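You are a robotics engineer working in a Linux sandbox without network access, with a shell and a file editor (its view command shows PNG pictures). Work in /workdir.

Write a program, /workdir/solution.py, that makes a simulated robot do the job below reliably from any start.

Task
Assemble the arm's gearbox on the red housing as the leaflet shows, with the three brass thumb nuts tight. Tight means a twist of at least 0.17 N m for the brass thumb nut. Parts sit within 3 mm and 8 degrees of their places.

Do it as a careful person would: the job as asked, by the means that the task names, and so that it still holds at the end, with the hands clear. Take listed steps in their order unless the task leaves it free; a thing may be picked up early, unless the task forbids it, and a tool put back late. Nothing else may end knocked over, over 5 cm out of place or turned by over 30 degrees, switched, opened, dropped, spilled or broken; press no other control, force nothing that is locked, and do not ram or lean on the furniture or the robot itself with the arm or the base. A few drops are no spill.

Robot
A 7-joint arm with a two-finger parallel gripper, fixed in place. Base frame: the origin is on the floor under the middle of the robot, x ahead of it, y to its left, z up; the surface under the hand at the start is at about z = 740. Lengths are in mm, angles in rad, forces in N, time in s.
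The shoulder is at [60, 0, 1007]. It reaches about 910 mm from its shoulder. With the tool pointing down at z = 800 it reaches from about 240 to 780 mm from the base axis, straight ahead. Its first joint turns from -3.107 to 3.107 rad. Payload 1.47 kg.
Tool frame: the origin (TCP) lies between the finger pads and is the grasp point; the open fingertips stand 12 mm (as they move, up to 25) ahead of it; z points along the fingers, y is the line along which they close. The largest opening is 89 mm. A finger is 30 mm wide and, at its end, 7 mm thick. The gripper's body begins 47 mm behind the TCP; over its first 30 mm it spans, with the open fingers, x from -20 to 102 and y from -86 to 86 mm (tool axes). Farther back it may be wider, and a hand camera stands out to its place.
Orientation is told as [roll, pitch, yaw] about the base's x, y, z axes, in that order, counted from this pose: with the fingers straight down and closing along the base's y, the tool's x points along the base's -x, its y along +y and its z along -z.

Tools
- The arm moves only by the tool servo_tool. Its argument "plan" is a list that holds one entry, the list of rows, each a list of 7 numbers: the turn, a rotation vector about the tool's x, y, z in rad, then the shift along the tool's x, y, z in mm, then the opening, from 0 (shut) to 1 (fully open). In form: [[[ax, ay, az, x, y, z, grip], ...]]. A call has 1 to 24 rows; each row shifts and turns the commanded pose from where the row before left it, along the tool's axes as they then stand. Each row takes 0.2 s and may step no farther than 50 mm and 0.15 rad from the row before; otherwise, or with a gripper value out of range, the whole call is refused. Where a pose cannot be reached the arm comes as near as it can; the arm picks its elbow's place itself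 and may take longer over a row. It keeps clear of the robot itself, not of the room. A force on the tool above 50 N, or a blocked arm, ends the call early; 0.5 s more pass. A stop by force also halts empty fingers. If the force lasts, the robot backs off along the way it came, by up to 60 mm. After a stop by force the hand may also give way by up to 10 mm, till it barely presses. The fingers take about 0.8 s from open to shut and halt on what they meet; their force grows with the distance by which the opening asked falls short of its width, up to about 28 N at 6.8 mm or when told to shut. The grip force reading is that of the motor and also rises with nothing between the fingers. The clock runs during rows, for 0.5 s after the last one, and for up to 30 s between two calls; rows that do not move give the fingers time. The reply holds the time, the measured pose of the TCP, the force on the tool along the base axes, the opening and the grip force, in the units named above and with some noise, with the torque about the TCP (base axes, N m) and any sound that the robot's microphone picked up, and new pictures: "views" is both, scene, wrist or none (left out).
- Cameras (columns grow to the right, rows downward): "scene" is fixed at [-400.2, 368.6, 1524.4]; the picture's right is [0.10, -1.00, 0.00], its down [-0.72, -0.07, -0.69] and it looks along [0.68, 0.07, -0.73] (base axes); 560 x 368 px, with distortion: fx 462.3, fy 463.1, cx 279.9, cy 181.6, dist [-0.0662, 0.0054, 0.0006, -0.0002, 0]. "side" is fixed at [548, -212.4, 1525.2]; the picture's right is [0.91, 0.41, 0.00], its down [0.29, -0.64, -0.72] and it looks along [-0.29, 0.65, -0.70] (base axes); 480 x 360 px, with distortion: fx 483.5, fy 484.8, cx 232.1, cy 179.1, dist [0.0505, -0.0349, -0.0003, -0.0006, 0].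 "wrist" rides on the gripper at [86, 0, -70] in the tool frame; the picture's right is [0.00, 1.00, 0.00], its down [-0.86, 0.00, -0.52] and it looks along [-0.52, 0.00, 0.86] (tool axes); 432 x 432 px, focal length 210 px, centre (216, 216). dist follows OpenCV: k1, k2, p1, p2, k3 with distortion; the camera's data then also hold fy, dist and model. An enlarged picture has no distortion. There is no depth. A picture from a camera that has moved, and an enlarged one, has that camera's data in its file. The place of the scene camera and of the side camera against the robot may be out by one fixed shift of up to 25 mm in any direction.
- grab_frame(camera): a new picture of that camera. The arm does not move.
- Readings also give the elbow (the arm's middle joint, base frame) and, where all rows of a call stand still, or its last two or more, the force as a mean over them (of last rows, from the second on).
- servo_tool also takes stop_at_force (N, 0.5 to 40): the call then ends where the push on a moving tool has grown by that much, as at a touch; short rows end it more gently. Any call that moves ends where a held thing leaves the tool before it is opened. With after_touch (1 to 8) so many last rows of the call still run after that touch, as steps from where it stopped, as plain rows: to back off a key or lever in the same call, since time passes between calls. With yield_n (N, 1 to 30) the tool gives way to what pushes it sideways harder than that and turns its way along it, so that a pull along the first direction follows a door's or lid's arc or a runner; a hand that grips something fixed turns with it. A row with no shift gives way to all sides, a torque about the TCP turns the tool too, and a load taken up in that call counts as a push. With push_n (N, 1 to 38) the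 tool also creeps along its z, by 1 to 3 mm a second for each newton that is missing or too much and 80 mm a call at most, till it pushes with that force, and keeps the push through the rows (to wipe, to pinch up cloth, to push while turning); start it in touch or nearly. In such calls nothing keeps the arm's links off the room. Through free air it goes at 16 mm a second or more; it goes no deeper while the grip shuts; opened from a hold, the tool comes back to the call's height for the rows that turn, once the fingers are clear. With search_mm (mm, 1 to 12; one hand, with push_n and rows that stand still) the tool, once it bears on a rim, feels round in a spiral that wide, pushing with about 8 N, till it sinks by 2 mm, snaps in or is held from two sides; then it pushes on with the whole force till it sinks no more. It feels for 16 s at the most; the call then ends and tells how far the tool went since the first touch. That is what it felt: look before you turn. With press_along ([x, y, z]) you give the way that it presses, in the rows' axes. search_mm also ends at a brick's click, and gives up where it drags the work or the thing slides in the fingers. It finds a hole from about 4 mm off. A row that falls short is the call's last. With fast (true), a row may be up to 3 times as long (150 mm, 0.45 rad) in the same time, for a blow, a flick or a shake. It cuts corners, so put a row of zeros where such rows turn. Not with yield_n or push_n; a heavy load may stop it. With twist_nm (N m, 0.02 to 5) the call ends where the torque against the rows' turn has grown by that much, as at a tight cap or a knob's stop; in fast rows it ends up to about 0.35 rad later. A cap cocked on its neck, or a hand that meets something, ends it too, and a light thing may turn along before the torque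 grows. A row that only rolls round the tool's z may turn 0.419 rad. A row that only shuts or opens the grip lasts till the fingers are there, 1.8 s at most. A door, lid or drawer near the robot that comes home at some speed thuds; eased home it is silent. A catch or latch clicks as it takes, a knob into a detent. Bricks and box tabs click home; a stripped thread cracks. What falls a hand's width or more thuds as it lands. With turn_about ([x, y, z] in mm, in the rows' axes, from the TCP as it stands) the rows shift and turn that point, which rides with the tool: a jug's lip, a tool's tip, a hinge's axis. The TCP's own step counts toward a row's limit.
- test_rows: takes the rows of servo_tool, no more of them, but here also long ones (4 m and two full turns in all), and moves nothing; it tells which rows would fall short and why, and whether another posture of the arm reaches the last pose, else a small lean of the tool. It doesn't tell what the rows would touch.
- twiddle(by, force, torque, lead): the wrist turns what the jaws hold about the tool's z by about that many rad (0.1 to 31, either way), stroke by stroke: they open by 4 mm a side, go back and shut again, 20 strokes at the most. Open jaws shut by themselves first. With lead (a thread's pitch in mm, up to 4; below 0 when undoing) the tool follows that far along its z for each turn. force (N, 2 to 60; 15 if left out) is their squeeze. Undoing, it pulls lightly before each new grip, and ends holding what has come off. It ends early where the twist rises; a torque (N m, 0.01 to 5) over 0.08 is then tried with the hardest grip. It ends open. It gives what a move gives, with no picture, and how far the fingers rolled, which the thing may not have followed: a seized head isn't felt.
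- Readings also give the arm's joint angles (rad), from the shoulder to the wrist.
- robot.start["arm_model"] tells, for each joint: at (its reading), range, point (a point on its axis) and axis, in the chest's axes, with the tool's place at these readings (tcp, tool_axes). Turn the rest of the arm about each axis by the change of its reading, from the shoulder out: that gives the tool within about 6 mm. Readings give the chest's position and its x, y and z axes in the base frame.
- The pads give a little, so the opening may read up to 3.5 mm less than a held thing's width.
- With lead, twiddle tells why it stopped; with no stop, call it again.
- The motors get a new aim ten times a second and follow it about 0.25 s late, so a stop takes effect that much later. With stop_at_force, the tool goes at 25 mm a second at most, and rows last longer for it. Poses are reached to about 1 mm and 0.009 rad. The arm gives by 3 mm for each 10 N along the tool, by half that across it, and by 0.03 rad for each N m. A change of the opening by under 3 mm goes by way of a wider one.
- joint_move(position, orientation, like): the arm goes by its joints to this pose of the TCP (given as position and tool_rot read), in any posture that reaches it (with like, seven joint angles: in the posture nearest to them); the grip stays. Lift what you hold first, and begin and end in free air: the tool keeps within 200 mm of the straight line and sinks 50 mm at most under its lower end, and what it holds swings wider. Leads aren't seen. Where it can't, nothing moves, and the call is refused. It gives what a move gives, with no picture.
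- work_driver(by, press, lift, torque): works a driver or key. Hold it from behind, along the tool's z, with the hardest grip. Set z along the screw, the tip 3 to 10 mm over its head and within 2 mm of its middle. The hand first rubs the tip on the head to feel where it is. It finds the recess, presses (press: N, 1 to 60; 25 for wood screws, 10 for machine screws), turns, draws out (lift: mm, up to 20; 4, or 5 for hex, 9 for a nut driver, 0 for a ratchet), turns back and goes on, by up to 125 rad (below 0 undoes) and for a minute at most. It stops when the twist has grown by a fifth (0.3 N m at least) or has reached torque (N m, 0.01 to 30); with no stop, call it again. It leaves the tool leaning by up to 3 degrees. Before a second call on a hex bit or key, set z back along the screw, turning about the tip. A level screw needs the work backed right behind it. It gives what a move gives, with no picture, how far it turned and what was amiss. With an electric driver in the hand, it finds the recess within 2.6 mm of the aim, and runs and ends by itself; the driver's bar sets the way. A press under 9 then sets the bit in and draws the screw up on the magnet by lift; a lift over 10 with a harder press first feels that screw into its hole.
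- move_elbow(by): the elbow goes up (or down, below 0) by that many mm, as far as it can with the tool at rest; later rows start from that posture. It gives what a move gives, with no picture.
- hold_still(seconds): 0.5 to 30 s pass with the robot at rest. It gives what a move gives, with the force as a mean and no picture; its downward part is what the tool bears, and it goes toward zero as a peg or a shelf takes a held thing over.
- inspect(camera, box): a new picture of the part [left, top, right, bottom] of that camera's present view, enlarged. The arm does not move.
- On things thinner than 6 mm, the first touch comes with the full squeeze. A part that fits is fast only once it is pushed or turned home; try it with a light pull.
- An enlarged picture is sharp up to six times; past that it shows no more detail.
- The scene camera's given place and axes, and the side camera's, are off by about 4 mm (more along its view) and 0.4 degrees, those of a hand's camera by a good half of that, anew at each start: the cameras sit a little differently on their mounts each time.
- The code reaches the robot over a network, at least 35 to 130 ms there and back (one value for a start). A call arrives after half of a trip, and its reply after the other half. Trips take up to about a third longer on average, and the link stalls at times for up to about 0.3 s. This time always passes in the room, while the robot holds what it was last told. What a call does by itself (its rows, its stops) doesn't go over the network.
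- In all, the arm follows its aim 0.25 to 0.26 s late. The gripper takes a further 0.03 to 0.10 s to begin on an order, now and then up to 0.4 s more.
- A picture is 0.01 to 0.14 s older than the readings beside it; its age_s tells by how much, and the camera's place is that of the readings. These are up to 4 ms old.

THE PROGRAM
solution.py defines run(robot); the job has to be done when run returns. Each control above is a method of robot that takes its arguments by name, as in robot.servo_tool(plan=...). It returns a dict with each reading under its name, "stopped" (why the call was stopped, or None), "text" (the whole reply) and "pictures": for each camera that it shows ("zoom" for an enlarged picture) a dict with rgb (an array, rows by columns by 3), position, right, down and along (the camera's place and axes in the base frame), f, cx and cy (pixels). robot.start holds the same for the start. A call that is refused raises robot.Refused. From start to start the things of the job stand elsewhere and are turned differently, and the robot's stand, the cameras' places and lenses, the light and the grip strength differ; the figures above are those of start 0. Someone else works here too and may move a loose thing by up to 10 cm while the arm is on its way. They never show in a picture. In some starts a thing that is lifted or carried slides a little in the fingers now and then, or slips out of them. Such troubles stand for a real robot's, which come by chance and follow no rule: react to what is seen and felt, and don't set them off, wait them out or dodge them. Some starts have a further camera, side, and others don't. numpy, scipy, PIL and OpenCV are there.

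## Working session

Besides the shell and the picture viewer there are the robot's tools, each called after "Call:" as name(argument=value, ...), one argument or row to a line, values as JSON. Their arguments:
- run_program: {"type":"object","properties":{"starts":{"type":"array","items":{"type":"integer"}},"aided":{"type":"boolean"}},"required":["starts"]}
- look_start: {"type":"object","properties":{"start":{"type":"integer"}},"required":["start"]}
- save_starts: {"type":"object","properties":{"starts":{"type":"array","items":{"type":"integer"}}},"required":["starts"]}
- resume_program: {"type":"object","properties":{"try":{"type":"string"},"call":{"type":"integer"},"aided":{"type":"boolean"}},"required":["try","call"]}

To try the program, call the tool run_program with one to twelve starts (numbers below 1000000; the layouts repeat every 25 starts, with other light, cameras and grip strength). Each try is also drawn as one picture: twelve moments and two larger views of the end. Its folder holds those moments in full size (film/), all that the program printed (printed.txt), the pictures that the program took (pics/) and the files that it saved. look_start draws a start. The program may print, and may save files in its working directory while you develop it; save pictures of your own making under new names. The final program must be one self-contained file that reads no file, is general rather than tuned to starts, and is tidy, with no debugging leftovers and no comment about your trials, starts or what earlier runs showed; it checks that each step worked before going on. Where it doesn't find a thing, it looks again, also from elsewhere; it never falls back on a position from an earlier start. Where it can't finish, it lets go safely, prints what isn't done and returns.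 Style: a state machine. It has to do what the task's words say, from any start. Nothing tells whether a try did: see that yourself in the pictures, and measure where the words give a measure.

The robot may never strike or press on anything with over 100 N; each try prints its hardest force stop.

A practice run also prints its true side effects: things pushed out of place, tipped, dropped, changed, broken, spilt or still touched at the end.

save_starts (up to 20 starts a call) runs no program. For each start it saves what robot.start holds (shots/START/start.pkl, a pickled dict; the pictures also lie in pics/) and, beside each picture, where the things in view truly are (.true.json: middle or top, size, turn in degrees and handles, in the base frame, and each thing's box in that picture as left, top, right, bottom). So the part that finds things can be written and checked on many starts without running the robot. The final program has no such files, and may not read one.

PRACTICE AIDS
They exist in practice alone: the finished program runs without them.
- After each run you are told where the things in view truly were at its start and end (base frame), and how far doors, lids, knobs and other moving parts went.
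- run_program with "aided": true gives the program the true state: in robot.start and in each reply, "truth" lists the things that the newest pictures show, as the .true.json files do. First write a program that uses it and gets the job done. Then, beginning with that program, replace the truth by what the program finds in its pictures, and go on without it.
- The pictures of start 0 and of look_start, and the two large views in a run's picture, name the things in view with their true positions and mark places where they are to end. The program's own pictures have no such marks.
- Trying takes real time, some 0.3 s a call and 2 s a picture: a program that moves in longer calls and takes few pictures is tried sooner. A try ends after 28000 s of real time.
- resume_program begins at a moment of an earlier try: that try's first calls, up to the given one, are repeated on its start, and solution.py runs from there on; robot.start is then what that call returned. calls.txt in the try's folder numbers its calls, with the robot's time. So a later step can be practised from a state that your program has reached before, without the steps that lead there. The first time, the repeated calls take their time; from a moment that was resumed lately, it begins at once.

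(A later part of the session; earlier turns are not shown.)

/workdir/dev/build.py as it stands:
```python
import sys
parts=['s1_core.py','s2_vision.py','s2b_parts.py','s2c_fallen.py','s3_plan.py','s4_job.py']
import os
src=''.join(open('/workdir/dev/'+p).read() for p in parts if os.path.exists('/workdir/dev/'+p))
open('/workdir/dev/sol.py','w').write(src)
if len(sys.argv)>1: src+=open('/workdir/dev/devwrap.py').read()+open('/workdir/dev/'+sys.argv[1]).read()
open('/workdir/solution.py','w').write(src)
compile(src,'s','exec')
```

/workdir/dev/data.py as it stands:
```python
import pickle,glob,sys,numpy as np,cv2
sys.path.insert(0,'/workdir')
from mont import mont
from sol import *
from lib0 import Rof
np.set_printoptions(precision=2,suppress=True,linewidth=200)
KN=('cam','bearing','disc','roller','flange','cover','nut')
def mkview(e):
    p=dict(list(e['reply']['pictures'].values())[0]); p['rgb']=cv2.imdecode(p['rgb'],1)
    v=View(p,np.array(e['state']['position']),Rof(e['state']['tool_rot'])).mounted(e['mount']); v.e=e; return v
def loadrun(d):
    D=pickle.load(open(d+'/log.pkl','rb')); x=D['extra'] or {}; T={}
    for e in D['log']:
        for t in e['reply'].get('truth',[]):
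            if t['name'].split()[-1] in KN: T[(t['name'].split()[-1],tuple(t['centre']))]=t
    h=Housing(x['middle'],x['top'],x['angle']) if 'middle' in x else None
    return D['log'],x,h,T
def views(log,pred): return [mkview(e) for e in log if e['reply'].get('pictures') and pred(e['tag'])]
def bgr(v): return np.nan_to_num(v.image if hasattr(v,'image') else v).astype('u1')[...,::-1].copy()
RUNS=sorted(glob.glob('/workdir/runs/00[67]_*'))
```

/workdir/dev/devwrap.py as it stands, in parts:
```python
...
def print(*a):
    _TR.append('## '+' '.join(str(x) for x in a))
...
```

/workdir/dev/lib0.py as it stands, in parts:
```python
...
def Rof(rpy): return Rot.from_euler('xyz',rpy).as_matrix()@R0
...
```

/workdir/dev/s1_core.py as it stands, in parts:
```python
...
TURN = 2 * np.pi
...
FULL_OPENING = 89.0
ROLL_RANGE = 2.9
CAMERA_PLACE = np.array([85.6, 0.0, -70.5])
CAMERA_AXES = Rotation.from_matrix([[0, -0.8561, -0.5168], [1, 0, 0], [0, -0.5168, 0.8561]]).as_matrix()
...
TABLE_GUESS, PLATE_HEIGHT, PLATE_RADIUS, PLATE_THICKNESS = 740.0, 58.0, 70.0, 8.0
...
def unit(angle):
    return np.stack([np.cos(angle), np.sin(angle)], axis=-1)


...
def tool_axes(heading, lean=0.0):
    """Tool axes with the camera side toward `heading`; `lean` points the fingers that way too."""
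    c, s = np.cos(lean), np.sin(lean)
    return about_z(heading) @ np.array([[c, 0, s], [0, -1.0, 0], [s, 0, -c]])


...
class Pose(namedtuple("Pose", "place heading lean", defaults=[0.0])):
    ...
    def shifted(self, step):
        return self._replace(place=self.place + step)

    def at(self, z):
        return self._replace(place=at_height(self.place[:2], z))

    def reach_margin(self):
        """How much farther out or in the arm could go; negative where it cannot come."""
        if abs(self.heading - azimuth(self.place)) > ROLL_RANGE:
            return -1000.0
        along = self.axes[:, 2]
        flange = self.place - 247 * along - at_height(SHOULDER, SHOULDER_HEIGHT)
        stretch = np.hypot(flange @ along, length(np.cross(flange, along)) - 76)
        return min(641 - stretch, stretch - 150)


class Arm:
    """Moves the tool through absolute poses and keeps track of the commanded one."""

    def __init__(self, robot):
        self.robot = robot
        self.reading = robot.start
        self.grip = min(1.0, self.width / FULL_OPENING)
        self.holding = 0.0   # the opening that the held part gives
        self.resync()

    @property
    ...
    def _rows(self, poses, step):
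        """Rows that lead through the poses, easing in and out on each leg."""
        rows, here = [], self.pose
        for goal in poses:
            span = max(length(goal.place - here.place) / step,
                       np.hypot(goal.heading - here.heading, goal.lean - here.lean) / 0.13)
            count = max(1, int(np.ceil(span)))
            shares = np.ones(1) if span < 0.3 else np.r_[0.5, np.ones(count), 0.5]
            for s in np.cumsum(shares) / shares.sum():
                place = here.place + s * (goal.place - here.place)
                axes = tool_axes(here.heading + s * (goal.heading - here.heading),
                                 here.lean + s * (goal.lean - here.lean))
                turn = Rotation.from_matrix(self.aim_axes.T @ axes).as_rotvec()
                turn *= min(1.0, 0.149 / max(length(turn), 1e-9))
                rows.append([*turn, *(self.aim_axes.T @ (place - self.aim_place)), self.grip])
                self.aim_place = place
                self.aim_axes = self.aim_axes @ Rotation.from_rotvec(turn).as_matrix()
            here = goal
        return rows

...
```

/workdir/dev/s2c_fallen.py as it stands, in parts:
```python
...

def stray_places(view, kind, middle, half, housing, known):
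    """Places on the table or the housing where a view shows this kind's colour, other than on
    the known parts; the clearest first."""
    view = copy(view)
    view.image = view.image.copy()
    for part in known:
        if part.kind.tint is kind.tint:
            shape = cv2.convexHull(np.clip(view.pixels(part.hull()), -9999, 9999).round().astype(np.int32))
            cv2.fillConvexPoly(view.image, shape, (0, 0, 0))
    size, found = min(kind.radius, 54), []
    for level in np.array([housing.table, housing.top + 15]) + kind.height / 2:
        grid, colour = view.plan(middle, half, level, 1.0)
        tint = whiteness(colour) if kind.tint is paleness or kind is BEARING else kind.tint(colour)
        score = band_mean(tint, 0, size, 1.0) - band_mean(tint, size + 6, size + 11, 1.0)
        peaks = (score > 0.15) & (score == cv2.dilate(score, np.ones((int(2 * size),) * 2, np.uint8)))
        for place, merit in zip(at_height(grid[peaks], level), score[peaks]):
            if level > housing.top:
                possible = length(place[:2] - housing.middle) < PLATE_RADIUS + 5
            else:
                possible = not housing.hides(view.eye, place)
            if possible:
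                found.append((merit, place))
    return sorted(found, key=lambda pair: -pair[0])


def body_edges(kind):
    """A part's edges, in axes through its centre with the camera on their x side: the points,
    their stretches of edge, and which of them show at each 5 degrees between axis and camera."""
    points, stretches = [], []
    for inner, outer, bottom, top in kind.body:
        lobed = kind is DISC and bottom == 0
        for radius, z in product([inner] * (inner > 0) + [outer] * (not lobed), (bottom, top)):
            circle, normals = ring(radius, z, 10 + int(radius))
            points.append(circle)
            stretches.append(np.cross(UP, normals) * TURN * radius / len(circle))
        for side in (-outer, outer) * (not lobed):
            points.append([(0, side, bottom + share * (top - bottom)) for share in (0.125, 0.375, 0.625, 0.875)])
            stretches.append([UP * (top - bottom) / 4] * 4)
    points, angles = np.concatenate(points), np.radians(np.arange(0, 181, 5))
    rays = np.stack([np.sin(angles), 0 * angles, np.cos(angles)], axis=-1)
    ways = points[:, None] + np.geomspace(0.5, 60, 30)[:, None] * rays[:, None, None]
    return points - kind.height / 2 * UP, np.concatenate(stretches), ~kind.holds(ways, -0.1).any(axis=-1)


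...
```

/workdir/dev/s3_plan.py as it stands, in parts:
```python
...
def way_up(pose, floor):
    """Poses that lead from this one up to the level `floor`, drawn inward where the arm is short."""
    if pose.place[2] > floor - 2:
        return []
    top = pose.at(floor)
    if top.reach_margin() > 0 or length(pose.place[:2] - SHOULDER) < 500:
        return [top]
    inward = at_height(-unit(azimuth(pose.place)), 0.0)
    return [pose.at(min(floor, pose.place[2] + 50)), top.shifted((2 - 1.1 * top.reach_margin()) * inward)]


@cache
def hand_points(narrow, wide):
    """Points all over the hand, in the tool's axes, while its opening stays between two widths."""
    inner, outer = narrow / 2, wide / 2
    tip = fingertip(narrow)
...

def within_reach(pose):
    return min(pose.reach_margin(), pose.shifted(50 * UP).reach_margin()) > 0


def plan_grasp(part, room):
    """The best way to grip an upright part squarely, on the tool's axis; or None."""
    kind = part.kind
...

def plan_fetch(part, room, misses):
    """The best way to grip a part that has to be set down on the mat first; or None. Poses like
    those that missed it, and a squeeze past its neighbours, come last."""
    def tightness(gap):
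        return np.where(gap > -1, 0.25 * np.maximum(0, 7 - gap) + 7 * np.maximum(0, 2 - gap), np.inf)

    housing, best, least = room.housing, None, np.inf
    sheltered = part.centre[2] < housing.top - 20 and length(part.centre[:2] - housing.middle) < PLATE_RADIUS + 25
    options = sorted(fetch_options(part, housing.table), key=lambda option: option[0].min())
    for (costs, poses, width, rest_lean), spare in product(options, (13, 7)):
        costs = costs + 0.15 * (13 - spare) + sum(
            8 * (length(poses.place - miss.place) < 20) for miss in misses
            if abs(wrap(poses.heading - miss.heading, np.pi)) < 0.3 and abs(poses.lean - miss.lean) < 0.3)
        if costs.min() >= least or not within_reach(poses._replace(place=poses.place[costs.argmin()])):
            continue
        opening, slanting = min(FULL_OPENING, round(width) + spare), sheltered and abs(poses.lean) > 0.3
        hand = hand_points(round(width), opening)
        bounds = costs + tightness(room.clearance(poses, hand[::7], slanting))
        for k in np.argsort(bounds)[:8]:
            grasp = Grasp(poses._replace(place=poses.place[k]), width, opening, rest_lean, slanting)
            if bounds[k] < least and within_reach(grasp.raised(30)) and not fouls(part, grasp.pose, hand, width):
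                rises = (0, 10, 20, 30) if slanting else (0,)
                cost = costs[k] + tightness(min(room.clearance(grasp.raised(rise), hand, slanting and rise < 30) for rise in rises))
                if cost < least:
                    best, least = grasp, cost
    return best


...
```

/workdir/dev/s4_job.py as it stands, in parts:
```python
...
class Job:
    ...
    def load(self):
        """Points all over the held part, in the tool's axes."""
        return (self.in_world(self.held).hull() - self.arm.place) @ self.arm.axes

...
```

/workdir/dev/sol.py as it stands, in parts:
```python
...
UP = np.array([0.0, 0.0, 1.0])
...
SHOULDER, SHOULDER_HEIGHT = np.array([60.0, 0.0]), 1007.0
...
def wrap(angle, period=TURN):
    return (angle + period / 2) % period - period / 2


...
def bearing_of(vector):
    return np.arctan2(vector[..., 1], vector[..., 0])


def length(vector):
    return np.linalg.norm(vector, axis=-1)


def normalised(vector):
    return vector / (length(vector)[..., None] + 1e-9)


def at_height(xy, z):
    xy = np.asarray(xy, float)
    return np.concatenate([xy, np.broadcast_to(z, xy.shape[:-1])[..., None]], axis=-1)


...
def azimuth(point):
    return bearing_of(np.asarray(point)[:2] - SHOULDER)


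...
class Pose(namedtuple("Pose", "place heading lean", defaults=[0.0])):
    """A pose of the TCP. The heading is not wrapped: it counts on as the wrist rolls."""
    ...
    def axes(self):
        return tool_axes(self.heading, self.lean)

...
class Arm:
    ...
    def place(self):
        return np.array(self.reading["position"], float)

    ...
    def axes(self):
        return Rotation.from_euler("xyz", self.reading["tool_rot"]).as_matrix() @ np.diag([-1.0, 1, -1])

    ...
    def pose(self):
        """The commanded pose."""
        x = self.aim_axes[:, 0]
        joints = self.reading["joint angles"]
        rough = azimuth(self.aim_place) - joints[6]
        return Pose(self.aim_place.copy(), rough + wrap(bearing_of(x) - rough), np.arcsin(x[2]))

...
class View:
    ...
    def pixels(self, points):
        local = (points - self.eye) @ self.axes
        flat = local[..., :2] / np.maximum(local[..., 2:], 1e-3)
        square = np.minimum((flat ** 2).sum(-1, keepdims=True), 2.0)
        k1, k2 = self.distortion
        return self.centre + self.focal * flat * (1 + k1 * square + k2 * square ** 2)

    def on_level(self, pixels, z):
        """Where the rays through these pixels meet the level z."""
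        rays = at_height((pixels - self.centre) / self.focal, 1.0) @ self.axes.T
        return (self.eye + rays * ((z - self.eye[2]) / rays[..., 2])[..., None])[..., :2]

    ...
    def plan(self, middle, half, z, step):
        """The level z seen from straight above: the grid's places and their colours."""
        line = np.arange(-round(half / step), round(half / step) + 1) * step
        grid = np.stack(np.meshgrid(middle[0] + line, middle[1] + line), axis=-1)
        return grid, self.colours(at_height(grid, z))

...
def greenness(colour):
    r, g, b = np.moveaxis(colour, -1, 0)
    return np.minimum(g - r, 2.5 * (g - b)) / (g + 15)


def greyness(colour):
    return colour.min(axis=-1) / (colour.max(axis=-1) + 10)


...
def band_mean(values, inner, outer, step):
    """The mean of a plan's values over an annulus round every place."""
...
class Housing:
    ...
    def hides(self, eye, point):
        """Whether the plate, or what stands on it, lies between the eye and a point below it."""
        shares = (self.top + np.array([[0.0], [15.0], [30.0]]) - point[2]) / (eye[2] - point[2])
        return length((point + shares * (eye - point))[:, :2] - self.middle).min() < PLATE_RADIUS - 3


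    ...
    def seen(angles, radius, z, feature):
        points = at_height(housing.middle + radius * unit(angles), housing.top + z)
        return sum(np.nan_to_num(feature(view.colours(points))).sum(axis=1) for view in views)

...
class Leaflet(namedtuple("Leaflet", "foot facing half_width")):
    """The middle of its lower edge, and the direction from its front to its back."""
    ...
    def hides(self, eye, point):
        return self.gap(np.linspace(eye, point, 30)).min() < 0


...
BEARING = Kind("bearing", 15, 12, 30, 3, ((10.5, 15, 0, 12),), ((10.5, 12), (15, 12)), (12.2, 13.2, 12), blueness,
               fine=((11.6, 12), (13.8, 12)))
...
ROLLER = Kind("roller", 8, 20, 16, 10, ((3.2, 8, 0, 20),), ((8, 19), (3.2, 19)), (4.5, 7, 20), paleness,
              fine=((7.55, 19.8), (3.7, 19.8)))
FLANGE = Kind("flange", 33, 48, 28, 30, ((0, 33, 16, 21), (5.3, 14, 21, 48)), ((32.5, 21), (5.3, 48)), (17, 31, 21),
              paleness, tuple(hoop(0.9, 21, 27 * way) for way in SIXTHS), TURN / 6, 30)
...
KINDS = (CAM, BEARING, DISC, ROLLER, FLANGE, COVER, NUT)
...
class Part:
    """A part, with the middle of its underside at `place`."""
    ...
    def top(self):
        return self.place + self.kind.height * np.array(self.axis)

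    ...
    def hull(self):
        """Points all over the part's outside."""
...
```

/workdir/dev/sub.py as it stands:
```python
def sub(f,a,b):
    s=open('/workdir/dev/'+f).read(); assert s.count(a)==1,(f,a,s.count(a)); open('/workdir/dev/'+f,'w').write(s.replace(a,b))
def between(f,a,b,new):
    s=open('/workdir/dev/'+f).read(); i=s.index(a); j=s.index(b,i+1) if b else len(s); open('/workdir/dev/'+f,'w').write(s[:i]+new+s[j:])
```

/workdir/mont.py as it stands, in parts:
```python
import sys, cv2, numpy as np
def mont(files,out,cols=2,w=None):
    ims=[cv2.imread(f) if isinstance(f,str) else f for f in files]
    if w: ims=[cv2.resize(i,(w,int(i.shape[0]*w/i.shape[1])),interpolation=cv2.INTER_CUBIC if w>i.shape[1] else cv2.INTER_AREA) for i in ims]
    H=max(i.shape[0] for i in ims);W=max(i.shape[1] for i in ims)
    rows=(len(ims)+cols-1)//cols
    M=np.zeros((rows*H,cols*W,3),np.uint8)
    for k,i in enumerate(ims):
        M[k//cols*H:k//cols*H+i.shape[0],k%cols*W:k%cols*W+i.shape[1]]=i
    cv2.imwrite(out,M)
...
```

```bash
cd /workdir/runs; grep -h "^## \|^====" 017_start82/trace.txt | grep -v "^## \(hover\|held\|insert\|search [0-9]\|seated\|above\)" | grep -v "^====" | tail -32 | cut -c1-260
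```

```text
## roller: drop
## search [322.39 524.48] [] [(np.float32(0.66), array([339.39, 481.48, 822.5 ])), (np.float32(0.63), array([485.39, 563.48, 749.5 ])), (np.float32(0.57), array([416.39, 631.48, 749.5 ])), (np.float32(0.44), array([485.39, 597.48, 749.5 ]))]
## examine [339.39 481.48 822.5 ] [340.95 478.31 811.38] [-0.34  0.15  0.93] 1.01
## grasp Grasp(pose=Pose(place=array([340.95, 478.31, 840.38]), heading=np.float64(-0.16698599537992842), lean=0.0), width=16, opening=29, rest_lean=np.float64(-0.37199984569752176), slanting=np.False_)
## roller: the fingers did not close on it
## search [340.95 478.31] [] [(np.float32(0.7), array([405.95, 393.31, 749.5 ])), (np.float32(0.69), array([339.95, 478.31, 822.5 ])), (np.float32(0.65), array([503.95, 541.31, 749.5 ])), (np.float32(0.4), array([355.95, 419.31, 822.5 ]))]
## examine [405.95 393.31 749.5 ] [408.17 390.39 751.72] [-0.87 -0.23  0.44] 0.37
## examine [339.95 478.31 822.5 ] [340.96 478.31 811.23] [-0.32  0.12  0.94] 1.01
## grasp Grasp(pose=Pose(place=array([346.57, 473.51, 842.69]), heading=np.float64(2.433583128115833), lean=-0.15), width=16, opening=29, rest_lean=np.float64(0.18162855039661085), slanting=np.False_)
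## roller: the fingers did not close on it
## search [340.96 478.31] [] [(np.float32(0.72), array([340.96, 477.31, 822.5 ])), (np.float32(0.71), array([503.96, 541.31, 749.5 ])), (np.float32(0.69), array([406.96, 392.31, 749.5 ])), (np.float32(0.43), array([355.96, 419.31, 822.5 ]))]
## examine [340.96 477.31 822.5 ] [340.93 478.44 811.6 ] [-0.33  0.11  0.94] 1.01
## grasp Grasp(pose=Pose(place=array([347.16, 474.48, 843.05]), heading=np.float64(-0.5663329862874866), lean=0.15), width=16, opening=29, rest_lean=np.float64(-0.19912231122539215), slanting=np.False_)
## roller: the fingers did not close on it
## search [340.93 478.44] [] [(np.float32(0.71), array([503.93, 541.44, 749.5 ])), (np.float32(0.71), array([406.93, 392.44, 749.5 ])), (np.float32(0.67), array([340.93, 478.44, 822.5 ])), (np.float32(0.44), array([354.93, 418.44, 822.5 ]))]
## examine [503.93 541.44 749.5 ] [492.35 536.12 747.04] [0.72 0.69 0.05] 0.58
## examine [406.93 392.44 749.5 ] [411.5  396.02 748.99] [ 0.84 -0.52  0.11] 0.44
## examine [340.93 478.44 822.5 ] [341.08 478.3  811.39] [-0.34  0.12  0.93] 1.01
## grasp Grasp(pose=Pose(place=array([347.03, 482.67, 842.85]), heading=np.float64(0.6331539353986543), lean=0.15), width=np.float64(21.198094995516847), opening=34, rest_lean=np.float64(0.15), slanting=np.False_)
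## roller: the fingers did not close on it
## search [341.08 478.3 ] [] [(np.float32(0.7), array([340.08, 478.3 , 822.5 ])), (np.float32(0.69), array([504.08, 541.3 , 749.5 ])), (np.float32(0.68), array([406.08, 393.3 , 749.5 ])), (np.float32(0.42), array([356.08, 419.3 , 822.5 ]))]
## examine [340.08 478.3  822.5 ] [340.61 478.44 811.59] [-0.32  0.12  0.94] 1.01
## grasp Grasp(pose=Pose(place=array([347.79, 480.16, 843.05]), heading=np.float64(0.2343125694185213), lean=0.15), width=np.float64(19.577657256407733), opening=33, rest_lean=np.float64(0.15), slanting=np.False_)
## roller: the fingers did not close on it
## search [340.61 478.44] [] [(np.float32(0.74), array([340.61, 478.44, 822.5 ])), (np.float32(0.7), array([405.61, 393.44, 749.5 ])), (np.float32(0.67), array([503.61, 541.44, 749.5 ])), (np.float32(0.4), array([355.61, 419.44, 822.5 ]))]
## examine [340.61 478.44 822.5 ] [340.67 478.22 811.21] [-0.33  0.12  0.94] 1.01
## grasp Grasp(pose=Pose(place=array([342.59, 471.09, 842.67]), heading=np.float64(1.8338629935569626), lean=-0.15), width=np.float64(21.042688063679346), opening=34, rest_lean=np.float64(-0.15), slanting=np.False_)
## roller: the fingers did not close on it
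## search [340.67 478.22] [] [(np.float32(0.71), array([340.67, 478.22, 822.5 ])), (np.float32(0.71), array([503.67, 541.22, 749.5 ])), (np.float32(0.69), array([406.67, 392.22, 749.5 ])), (np.float32(0.41), array([354.67, 418.22, 822.5 ]))]
## examine [340.67 478.22 822.5 ] [338.88 477.35 811.81] [ 0.89 -0.46  0.02] 0.98
## grasp None
## Not done, as the hand cannot get at the roller: roller, flange, cover, nut, nut
```

```bash
cd /workdir/dev; cat > an8.py <<'E'
from data import *
def wrist(pose):
    along=pose.axes[:,2]; fl=pose.place-247*along-at_height(SHOULDER,SHOULDER_HEIGHT)
    out=at_height(normalised(fl[:2]),0.); loc=np.array([along@out,along@np.cross(UP,out),along[2]])
    stretch=np.hypot(fl@along,length(np.cross(fl,along))-76)
    w=fl-76*normalised(fl-(fl@along)*along)
    d=np.arctan2(w[2],length(w[:2]))-np.arccos(np.clip((stretch**2+351**2-298**2)/(2*stretch*351),-1,1))-0.22
    return loc@[np.sin(d),0,-np.cos(d)],abs(loc[1])
for d in sorted(glob.glob('/workdir/runs/01[2-7]_*')):
    try: log=pickle.load(open(d+'/log.pkl','rb'))['log']
    except: continue
    last=None
    for e in log:
        s=e['state']; q=s['joint angles']
        if e['name']=='servo_tool' and (abs(q[4])>1.9 or q[5]<0.05 or abs(q[2])>1.2):
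            R=Rof(s['tool_rot']); p=Pose(np.array(s['position']),bearing_of(R[:,0]),np.arcsin(R[2,0]))
            if e['tag']!=last: print(d[-11:],e['n'],e['tag'],'r%.0f turn%.1f lean%.2f'%(length(p.place[:2]-SHOULDER),wrap(p.heading-azimuth(p.place)),p.lean),np.round(q[2:],1),np.round(wrist(p),2))
            last=e['tag']
E
python3 build.py; OMP_NUM_THREADS=1 python3 an8.py | awk '{k=$1; c[k]++; if(c[k]<5) print}'
```

```text
012_start55 79 set_down bearing r586 turn0.4 lean0.50 [ 0.4  2.1  0.5  0.  -1. ] [-0.01  0.23]
012_start55 300 grip nut r824 turn-0.0 lean0.95 [ 0.   1.3  0.3 -0.1 -0.2] [-0.1  0. ]
012_start55 306 set_down nut r633 turn-1.2 lean0.95 [-1.4  1.6  0.7  0.8  1.2] [0.32 0.81]
012_start55 310 locate nut r626 turn-1.2 lean0.95 [-1.2  1.6  0.4  0.7  1.4] [0.35 0.81]
016_start53 310 search roller r492 turn0.0 lean0.30 [-1.3  2.3 -0.5  0.7  0.4] [0.56 0.  ]
016_start53 801 set_down nut r637 turn0.0 lean0.50 [ 0.1  2.  -0.5  0.   0.4] [0.02 0.  ]
016_start58 12 measure_housing  r379 turn-1.0 lean0.30 [1.2 2.6 0.6 0.8 0.6] [0.58 0.27]
016_start61 47 carry cam r371 turn-3.1 lean-0.00 [-1.9  2.5  0.5  0.8  2.7] [0.67 0.  ]
016_start61 49 insert cam r371 turn-3.1 lean-0.00 [-1.8  2.6  0.5  0.7  2.7] [0.59 0.  ]
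016_start61 50 release cam r371 turn-3.1 lean-0.00 [-1.8  2.6  0.5  0.7  2.7] [0.59 0.  ]
016_start61 53 check_turn cam r290 turn-0.2 lean0.01 [-2.5  2.7  0.5  1.  -0.2] [0.81 0.  ]
017_start77 290 search roller r452 turn0.0 lean0.30 [ 1.3  2.4  1.1  1.  -0.7] [0.56 0.  ]
017_start77 631 grip cover r586 turn0.0 lean0.65 [ 0.   2.3 -0.  -0.1  0. ] [-0.07  0.  ]
017_start77 636 set_down cover r529 turn0.2 lean0.65 [ 0.4  2.5 -0.4 -0.3  0.1] [-0.25  0.17]
017_start77 644 search cover r468 turn-0.0 lean0.30 [ 2.2  2.4 -0.4  0.6  0.3] [0.57 0.  ]
017_start79 85 grip cam r431 turn-0.0 lean0.95 [ 0.4  2.6  3.   0.3 -2.9] [-0.74  0.01]
017_start79 90 set_down cam r431 turn-0.1 lean0.95 [ 1.7  2.7  3.   0.5 -2.6] [-0.9   0.08]
017_start79 190 recover cam r431 turn-0.1 lean0.95 [ 1.9  2.7  3.1  0.6 -2.6] [-0.93  0.09]
017_start80 180 set_down bearing r587 turn0.4 lean0.50 [ 0.5  2.2  0.1  0.  -0.7] [0.03 0.23]
017_start80 184 locate bearing r578 turn0.4 lean0.50 [ 0.5  2.2  0.1  0.  -0.7] [0.04 0.23]
017_start80 278 begin_search roller r516 turn1.3 lean1.10 [ 1.4  2.1 -0.1  0.7 -1.6] [0.35 0.88]
017_start80 280 search roller r466 turn-0.0 lean0.30 [ 2.5  2.4 -0.2  0.6  0.2] [0.56 0.  ]
017_start82 129 set_down bearing r468 turn0.2 lean0.69 [ 0.9  2.7  0.2 -0.5 -0.6] [-0.5   0.19]
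017_start82 133 begin_search bearing r450 turn0.2 lean0.70 [ 2.   2.8 -0.3 -0.2 -0.1] [-0.23  0.2 ]
017_start82 135 search bearing r410 turn0.0 lean0.30 [ 2.7  2.6 -0.3  0.6  0.2] [0.57 0.  ]
017_start83 252 grip roller r339 turn2.9 lean-0.35 [ 0.   2.8 -1.6  0.  -1.5] [-0.15  0.11]
017_start83 379 search nut r462 turn0.0 lean0.30 [-1.3  2.3 -1.   1.   0.7] [0.56 0.  ]
```

```bash
cd /workdir/dev; cat > an9.py <<'E'
from data import *
import re
rows={}
for d in sorted(glob.glob('/workdir/runs/01[67]_*')):
    log=pickle.load(open(d+'/log.pkl','rb'))['log']; seen=set()
    for l in open(d+'/trace.txt').read().split('\n'):
        if l.startswith('===='): ns=[]; tag=l[5:]
        elif ' inspect ' in l: ns.append(int(l.split()[0]))
        elif l.startswith('## examine'):
            kind=tag.split()[1]; a=[np.array(s.split(),float) for s in re.findall(r'\[(.*?)\]',l)]; q=float(l.split()[-1])
            T=[t for n in ns for t in log[n-1]['reply'].get('truth',[]) if kind in t['name']]
            dd=min([length(np.array(t['centre'])-a[1]) for t in T],default=99)
            key=(kind,tuple((a[1]/8).round()))
            if key in seen: continue
            seen.add(key)
            rows.setdefault((kind,dd<(6 if kind in('cam','roller','nut','bearing') else 12)),[]).append((q,'H' if a[0][2]>800 else '',d[-2:]))
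for k in sorted(rows): print(k,' '.join(f'{q}{h}' for q,h,r in sorted(rows[k])))
E
OMP_NUM_THREADS=1 python3 an9.py
```

```text
('bearing', np.False_) -0.09 -0.04 -0.02 0.0 -0.0 -0.0 0.01H 0.03 0.03 0.03 0.07 0.11 0.13 0.14 0.15 0.18 0.18 0.19 0.19 0.23H 0.3 1.87
('bearing', np.True_) 1.54H 1.68 1.69 1.79 1.8 1.8 1.81 1.83 1.84 1.84 1.85 1.86 1.86 1.88 1.88 1.88H 1.9H 1.94H 2.03H 2.17H
('cam', np.True_) 1.38 1.57 1.58 1.59 1.61 1.62 1.65 1.65 1.65H 1.65H 1.68H 1.76H
('cover', False) 1.36
('cover', np.True_) 1.64 1.69
('disc', np.False_) 0.21
('disc', np.True_) 0.57H 0.68 0.87H 1.0H 1.07 1.75H 1.9 1.93 1.95
('flange', np.False_) 0.11H 0.23 0.24 0.28 0.32 0.34 0.35 0.44 0.46 0.47 0.49 0.53 0.53 0.55 0.55 0.58 0.75 0.93 0.95 0.97 0.98 0.99 0.99 1.02
('flange', np.True_) 1.85H 1.87 1.99
('nut', np.False_) 0.21 0.72H 0.79H 0.8H 0.8H 0.99H 1.1H
('nut', np.True_) 1.35H 1.68 1.69 1.8 1.8H 1.81 1.81 1.81H 1.82H 1.83 1.83H 1.84 1.85 1.85 1.85 1.86 1.86 1.87 1.87 1.87 2.51H 2.61 2.63
('roller', False) 0.04H 0.09H 0.1 0.2 0.2H 0.21 0.25 0.25 0.27 0.31 0.32H 0.33 0.34H 0.35 0.37 0.39H 0.42 0.44 0.5 0.58 0.98H 1.01H 1.94H
('roller', np.True_) 0.93 1.48 1.49H 1.58 1.59 1.6 1.64 1.64 1.68 1.69 1.7 1.71 1.71 1.72 1.73 1.74 1.75 1.82 1.83 1.84 1.85 1.85 1.86 1.86 1.87 1.87 1.88 1.88 1.88 1.89 1.9 1.91H 1.92 1.92 1.93 1.93 1.93 1.94 1.95 1.96 1.96H 2.01H 2.15H
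```

```bash
cd /workdir/dev; grep "^## " ../runs/017_start78/trace.txt | grep -A8 "flange: drop\|flange: it sl" | cut -c1-330 | head -14; cat > v13.py <<'E'
from data import *
log,x,h,T=loadrun('/workdir/runs/017_start78')
print(h,x['leaflet'])
E=[log[n-1] for n in (263,265,267,270)]
ims=[cv2.resize(bgr(mkview(e)),(300,300)) for e in E]
S=[e for e in log if e['tag']=='search flange' and e['reply'].get('pictures')][:4]
ims+=[cv2.resize(bgr(mkview(e)),(300,300)) for e in S]
cv2.imwrite('/tmp/a.png',np.vstack([np.hstack(ims[:4]),np.hstack(ims[4:8])]))
print([(t['name'],t['centre'],t['tilt']) for e in S+E for t in e['reply'].get('truth',[]) if 'flange' in t['name']][:3])
E
python3 v13.py
```

```text
## flange: drop
## search [354.2  433.97] [] []
## examine [354.2  433.97 836.24] [366.65 442.16 818.83] [-0.57  0.67 -0.47] 0.11
## search [420.58 399.22] [] [(np.float32(0.15), array([487.58, 341.22, 763.24]))]
## search [340.08 338.04] [] [(np.float32(0.33), array([337.08, 192.04, 763.24])), (np.float32(0.27), array([192.08, 335.04, 763.24]))]
## examine [337.08 192.04 763.24] [350.55 172.69 773.2 ] [-0.71 -0.71 -0.02] 0.24
## examine [192.08 335.04 763.24] [208.2  321.88 771.2 ] [-0.7  -0.71 -0.02] 0.32
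## search [257.96 397.05] [] [(np.float32(0.28), array([126.96, 397.05, 763.24])), (np.float32(0.28), array([258.96, 268.05, 763.24])), (np.float32(0.22), array([335.96, 299.05, 763.24]))]
## examine [126.96 397.05 763.24] [116.75 402.78 765.61] [ 0.61  0.62 -0.5 ] 0.28
Housing(middle=array([338.19, 479.45]), top=np.float64(797.2422644808244), angle=np.float64(5.502258100748787)) (array([502.78, 651.37, 739.24]), np.float64(0.6765938697192211), 210.0)
[('output flange', [332.0, 303.0, 764.0], 121), ('output flange', [332.0, 303.0, 764.0], 121), ('output flange', [332.0, 303.0, 764.0], 121)]
```

View /tmp/a.png

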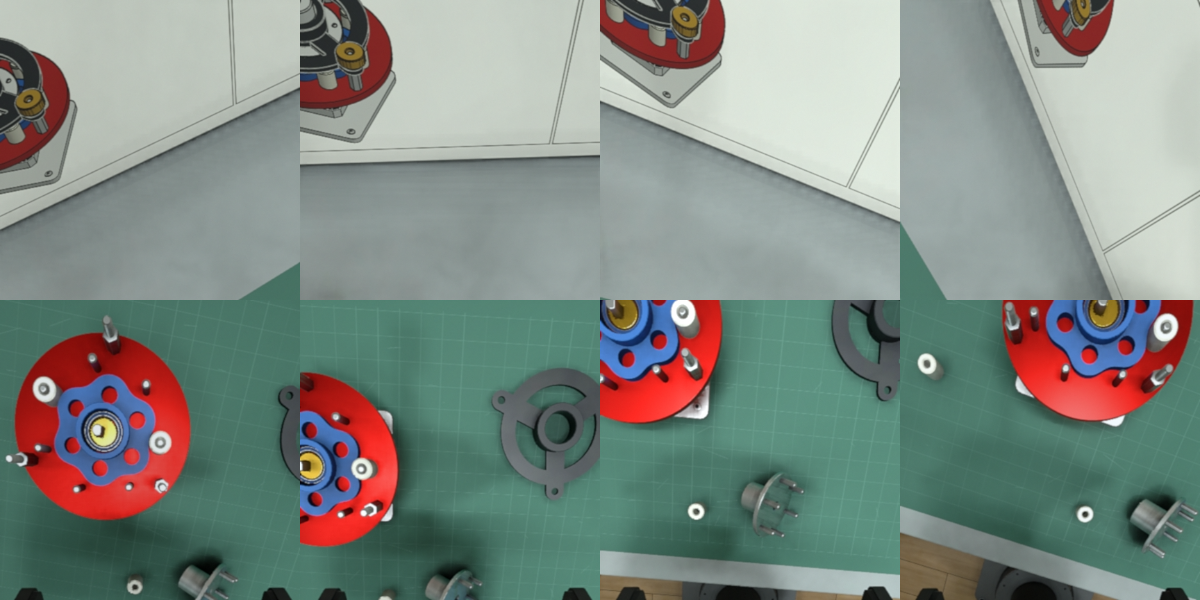

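```bash
cd /workdir/dev; cat > an10.py <<'E'
from data import *
log,x,h,T=loadrun('/workdir/runs/017_start78')
S=[e for e in log if e['tag']=='search flange' and e['reply'].get('pictures')][:13]
def notgreen(c): return np.clip(2-14*greenness(c),0,1)*np.clip(greyness(c)/0.15-3,0,1)
for name,t in (('white',whiteness),('pale',paleness),('dull',dullness),('ng',notgreen)):
  for size in (33,22):
    out=[]
    for e in S:
        v=mkview(e); mid=v.on_level(np.array(v.image.shape[1::-1])/2.,h.table)
        grid,col=v.plan(mid,170,h.table+24,1.0); tint=t(col)
        sc=band_mean(tint,0,size,1.)-band_mean(tint,39,44,1.)
        near=length(grid-[332,303])<25
        out.append('%.2f/%.2f'%(sc[near].max() if near.any() else 0,sc[length(grid-[332,303])>60].max()))
    print(name,size,' '.join(out))
E
OMP_NUM_THREADS=1 python3 an10.py
```

```text
white 33 0.13/0.15 0.08/0.16 0.11/0.33 0.22/0.31 0.00/0.41 0.00/0.40 0.00/0.24 0.00/0.24 0.00/0.39 0.00/0.48 0.00/0.40 0.00/0.39 0.00/0.39
white 22 0.25/0.23 0.17/0.25 0.19/0.55 0.31/0.51 0.00/0.58 0.00/0.59 0.00/0.44 0.00/0.41 0.00/0.56 0.00/0.62 0.00/0.54 0.00/0.56 0.00/0.49
pale 33 0.26/0.19 0.18/0.26 0.25/0.39 0.38/0.42 -0.00/0.45 0.00/0.56 0.00/0.33 -0.01/0.38 0.00/0.52 0.00/0.60 0.00/0.48 0.00/0.51 0.00/0.57
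pale 22 0.49/0.31 0.35/0.40 0.38/0.63 0.49/0.64 -0.00/0.57 0.00/0.64 0.00/0.57 -0.01/0.63 0.00/0.75 0.00/0.67 0.00/0.57 0.00/0.75 0.00/0.64
dull 33 0.32/0.24 0.21/0.35 0.27/0.52 0.39/0.56 -0.00/0.47 0.00/0.58 0.00/0.32 0.00/0.57 0.00/0.51 0.00/0.58 0.00/0.49 0.00/0.51 0.00/0.58
dull 22 0.59/0.36 0.40/0.55 0.40/0.72 0.55/0.66 -0.00/0.60 0.00/0.65 0.00/0.57 0.00/0.74 0.00/0.76 0.00/0.69 0.00/0.62 0.00/0.75 0.00/0.65
ng 33 0.31/0.29 0.31/0.36 0.24/0.53 0.39/0.51 0.00/0.47 0.00/0.58 0.00/0.32 0.00/0.53 0.00/0.52 0.00/0.56 0.00/0.49 0.00/0.51 0.00/0.57
ng 22 0.57/0.41 0.59/0.57 0.35/0.72 0.55/0.73 0.00/0.60 0.00/0.65 0.00/0.57 0.00/0.65 0.00/0.76 0.00/0.67 0.00/0.57 0.00/0.75 0.00/0.64
```

```bash
cd /workdir/dev; cat sub.py; cat > e4.py <<'E'
from sub import *
# ---- core
between('s1_core.py','    def reach_margin(self):','\n\nclass Arm','''    def toward(self, goal, share):
        return Pose(*(here + share * (there - here) for here, there in zip(self, goal)))

    def drawn_in(self, distance):
        return self.shifted(at_height(-distance * unit(azimuth(self.place)), 0.0))

    @property
    def stretch(self):
        """The distance from the shoulder to the wrist."""
        along = self.axes[:, 2]
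        flange = self.place - 247 * along - at_height(SHOULDER, SHOULDER_HEIGHT)
        return np.hypot(flange @ along, length(np.cross(flange, along)) - 76)

    def reach_margin(self):
        """How much farther out or in the arm could go; negative where it cannot come."""
        if abs(self.heading - azimuth(self.place)) > ROLL_RANGE:
            return -1000.0
        return min(LONGEST_STRETCH - self.stretch, self.stretch - SHORTEST_STRETCH)
''')
sub('s1_core.py','ROLL_RANGE = 2.9\n','ROLL_RANGE, SHORTEST_STRETCH, LONGEST_STRETCH = 2.9, 150.0, 641.0\n')
sub('s1_core.py','''            for s in np.cumsum(shares) / shares.sum():
                place = here.place + s * (goal.place - here.place)
                axes = tool_axes(here.heading + s * (goal.heading - here.heading),
                                 here.lean + s * (goal.lean - here.lean))
                turn = Rotation.from_matrix(self.aim_axes.T @ axes).as_rotvec()
                turn *= min(1.0, 0.149 / max(length(turn), 1e-9))
                rows.append([*turn, *(self.aim_axes.T @ (place - self.aim_place)), self.grip])
                self.aim_place = place
''','''            for share in np.cumsum(shares) / shares.sum():
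                pose = here.toward(goal, share)
                turn = Rotation.from_matrix(self.aim_axes.T @ pose.axes).as_rotvec()
                turn *= min(1.0, 0.149 / max(length(turn), 1e-9))
                rows.append([*turn, *(self.aim_axes.T @ (pose.place - self.aim_place)), self.grip])
                self.aim_place = pose.place
''')
# ---- plan
between('s3_plan.py','    top = pose.at(floor)\n','\n\n@cache','''    top = pose.at(floor)
    if top.stretch < LONGEST_STRETCH:
        return [top]
    return [pose.at(min(floor, pose.place[2] + 50)), top.drawn_in(2 + 1.1 * (top.stretch - LONGEST_STRETCH))]


def way_across(start, goal):
    """Poses that lead from start to goal, drawn inward where the straight way is out of reach."""
    short = max(start.toward(goal, share).stretch for share in np.linspace(0.1, 0.9, 9)) - LONGEST_STRETCH
    return [pose.drawn_in(5 + 1.1 * short) for pose in (start, goal) if short > 2] + [goal]
''')
sub('s3_plan.py','''def within_reach(pose):
    return min(pose.reach_margin(), pose.shifted(50 * UP).reach_margin()) > 0
''','''def within_reach(pose):
    """Whether the arm can work at a pose. Near the robot, the fingers cannot point far outward."""
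    outward = np.arcsin(pose.axes[:2, 2] @ unit(azimuth(pose.place)))
    return (min(pose.reach_margin(), pose.shifted(50 * UP).reach_margin()) > 0
            and outward < max(0.4, length(pose.place[:2] - SHOULDER) / 600 - 0.15))
''')
sub('s3_plan.py','''def plan_fetch(part, room, misses):
    """The best way to grip a part that has to be set down on the mat first; or None. Poses like
    those that missed it, and a squeeze past its neighbours, come last."""''','''def plan_fetch(part, room, tried):
    """The best way to grip a part that has to be set down on the mat first; or None. Poses like
    those already tried, and a squeeze past its neighbours, come last."""''')
sub('s3_plan.py','''            8 * (length(poses.place - miss.place) < 20) for miss in misses
            if abs(wrap(poses.heading - miss.heading, np.pi)) < 0.3 and abs(poses.lean - miss.lean) < 0.3)''','''            8 * (length(poses.place - old.place) < 20) for old in tried
            if abs(wrap(poses.heading - old.heading, np.pi)) < 0.3 and abs(poses.lean - old.lean) < 0.3)''')
# ---- strays
between('s2c_fallen.py','def stray_places','\n\ndef body_edges','''def blob_score(tint, size):
    """For every place of a plan in mm, how much more tinted it is than what lies round it.
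    A band or a straight border does not count."""
    smooth = band_mean(tint, 0, 3, 1.0)
    steps = np.round((size + 8) * unit(np.arange(16) * TURN / 16)).astype(int)
    around = np.array([np.roll(smooth, step, axis=(0, 1)) for step in steps])
    band = np.minimum(around[:8], around[8:]).max(axis=0)
    return band_mean(tint, 0, min(size, 22), 1.0) - np.maximum(around.mean(axis=0), band)


def stray_places(view, kind, middle, half, housing, known):
    """Places on the table or the housing where a view shows this kind's colour, other than on
    the known parts; the clearest first."""
    test = {ROLLER: whiteness, BEARING: whiteness, FLANGE: dullness}.get(kind, kind.tint)
    view = copy(view)
    view.image = view.image.copy()
    for part in known:
        if part.kind.tint in (kind.tint, test):
            shape = cv2.convexHull(np.clip(view.pixels(part.hull()), -9999, 9999).round().astype(np.int32))
            cv2.fillConvexPoly(view.image, shape, (0, 90, 40))
    size, found = min(kind.radius, 54), []
    for level in np.array([housing.table, housing.top + 15]) + kind.height / 2:
        grid, colour = view.plan(middle, half, level, 1.0)
        score = blob_score(test(colour), size)
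        peaks = (score > 0.2) & (score == cv2.dilate(score, np.ones((int(2 * size),) * 2, np.uint8)))
        for place, merit in zip(at_height(grid[peaks], level), score[peaks]):
            if level > housing.top:
                possible = length(place[:2] - housing.middle) < PLATE_RADIUS + 5
            else:
                possible = not housing.hides(view.eye, place)
            if possible:
                found.append((merit, place))
    return sorted(found, key=lambda pair: -pair[0])
''')
E
python3 e4.py; python3 build.py; cat > an11.py <<'E'
# stray leads vs truth in all aided search views
from data import *
import re,sys
from multiprocessing import Pool
def one(d):
    log,x,h,T=loadrun(d); out=[]; lf=Leaflet(*x['leaflet']); K={k.name:k for k in KINDS}; cnt=0
    for e in log:
        if not(e['tag'].startswith('search') and e['reply'].get('pictures')): continue
        cnt+=1
        if cnt>45: break
        kind=K[e['tag'].split()[1]]; v=mkview(e); mid=v.on_level(np.array(v.image.shape[1::-1])/2.,h.table)
        tr=[(K[t['name'].split()[-1]],t) for t in e['reply']['truth'] if t['name'].split()[-1] in K]
        known=[Part(k,np.array(t['centre'])-k.height/2*UP,np.radians(t.get('turn',0))) for k,t in tr if t['tilt']<5 and not(k is kind and k.radius>12)]
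        lost=[np.array(t['centre']) for k,t in tr if k is kind and t['tilt']>=5]
        S=[(m,p) for m,p in stray_places(v,kind,mid,170,h,known) if not lf.hides(v.eye,p)]
        for c in lost:
            if np.abs(c[:2]-mid).max()<125:
                r=[(i,m) for i,(m,p) in enumerate(S) if length(p-c)<12+.6*kind.radius]
                out.append((kind.name,'hit',r[0] if r else None,d[-2:],tuple(c),h.hides(v.eye,c) and c[2]<h.top))
        out+=[(kind.name,'false',m) for m,p in S[:3] if all(length(p-c)>12+.6*kind.radius for c in lost)]; out.append((kind.name,'view'))
    return out
if __name__=='__main__':
    O=sum(Pool(2).map(one,sorted(glob.glob('/workdir/runs/01[67]_*'))),[])
    for k in KN:
        o=[a for a in O if a[0]==k]; F=np.array([a[2] for a in o if a[1]=='false']); seen={}
        for a in o:
            if a[1]=='hit': seen.setdefault((a[3],a[4]),[]).append('-' if a[2] is None else '%.2f'%a[2][1]+"'"*a[2][0])
        print(k,'views',sum(a[1]=='view' for a in o),'false>.2,.3,.4',[(F>t).sum().item() for t in(.2,.3,.4)],' | '.join(','.join(v[:4])+(' %s%s'%(kk[0],np.array(kk[1]).astype(int)) if set(v)=={'-'} else '') for kk,v in seen.items()))
E
OMP_NUM_THREADS=1 python3 an11.py
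```

```text
def sub(f,a,b):
    s=open('/workdir/dev/'+f).read(); assert s.count(a)==1,(f,a,s.count(a)); open('/workdir/dev/'+f,'w').write(s.replace(a,b))
def between(f,a,b,new):
    s=open('/workdir/dev/'+f).read(); i=s.index(a); j=s.index(b,i+1) if b else len(s); open('/workdir/dev/'+f,'w').write(s[:i]+new+s[j:])
cam views 13 false>.2,.3,.4 [31, 31, 31] 0.95 | 0.73,0.71 | 0.95 | 0.80
bearing views 28 false>.2,.3,.4 [83, 80, 46] 0.25'' | 0.25'''''''''''''''''''''''''',0.31'''''''''''''''''''''''''''''''''''''''''''''''''''''''''''''''''
disc views 33 false>.2,.3,.4 [16, 15, 10] 0.85,0.68,0.81,0.90 | 0.64,0.60,0.64 | 0.79
roller views 62 false>.2,.3,.4 [156, 152, 132] 0.81 | 0.74' | 0.81,0.83,-,0.80' | 0.81 | 0.60'' | 0.95 | 0.92 | 0.87 | 0.73 | 0.91 | 0.80 | -,0.63 | 0.75 | 0.81 | 0.85' | 0.90 | 0.96 | 0.82 | 0.93 | 0.90',0.39'' | 0.87' | 0.98 | 0.96 | 0.90 | -,-,-,- 82[304 535 748] | 0.98
flange views 29 false>.2,.3,.4 [78, 76, 72] 0.40,0.41'''',0.56''' | 0.96
cover views 3 false>.2,.3,.4 [8, 8, 8] 0.58''
nut views 30 false>.2,.3,.4 [78, 76, 53] 0.81 | 0.78 | 0.66 | 0.96 | 0.66 | 1.00 | 0.67
```

```bash
cd /workdir/dev; cat > v14.py <<'E'
from data import *
K={k.name:k for k in KINDS}; ims=[]
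for run,kn,idx in (('017_start79','cam',0),('017_start82','bearing',0),('016_start53','bearing',1),('017_start82','roller',0),('017_start78','flange',3),('017_start78','flange',6),('017_start77','nut',0),('016_start58','roller',1)):
    log,x,h,T=loadrun('/workdir/runs/'+run); lf=Leaflet(*x['leaflet'])
    E=[e for e in log if e['tag']=='search '+kn and e['reply'].get('pictures')]
    if len(E)<=idx: ims.append(np.zeros((330,330,3),'u1')); continue
    e=E[idx]; kind=K[kn]; v=mkview(e); mid=v.on_level(np.array(v.image.shape[1::-1])/2.,h.table)
    tr=[(K[t['name'].split()[-1]],t) for t in e['reply']['truth'] if t['name'].split()[-1] in K]
    known=[Part(k,np.array(t['centre'])-k.height/2*UP,np.radians(t.get('turn',0))) for k,t in tr if t['tilt']<5 and not(k is kind and k.radius>12)]
    S=[(m,p) for m,p in stray_places(v,kind,mid,170,h,known) if not lf.hides(v.eye,p)]
    im=bgr(v); s=330/im.shape[0]; im=cv2.resize(im,(330,330))
    for m,p in S[:6]:
        q=(v.pixels(p)*s).astype(int); cv2.circle(im,tuple(q),6,(255,0,255),1); cv2.putText(im,'%.2f'%m,tuple(q+6),0,.4,(0,255,255))
    cv2.putText(im,kn,(5,12),0,.5,(0,0,255)); ims.append(im)
cv2.imwrite('/tmp/a.png',np.vstack([np.hstack(ims[:4]),np.hstack(ims[4:8])]))
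E
python3 v14.py
```

```text
(no output)
```

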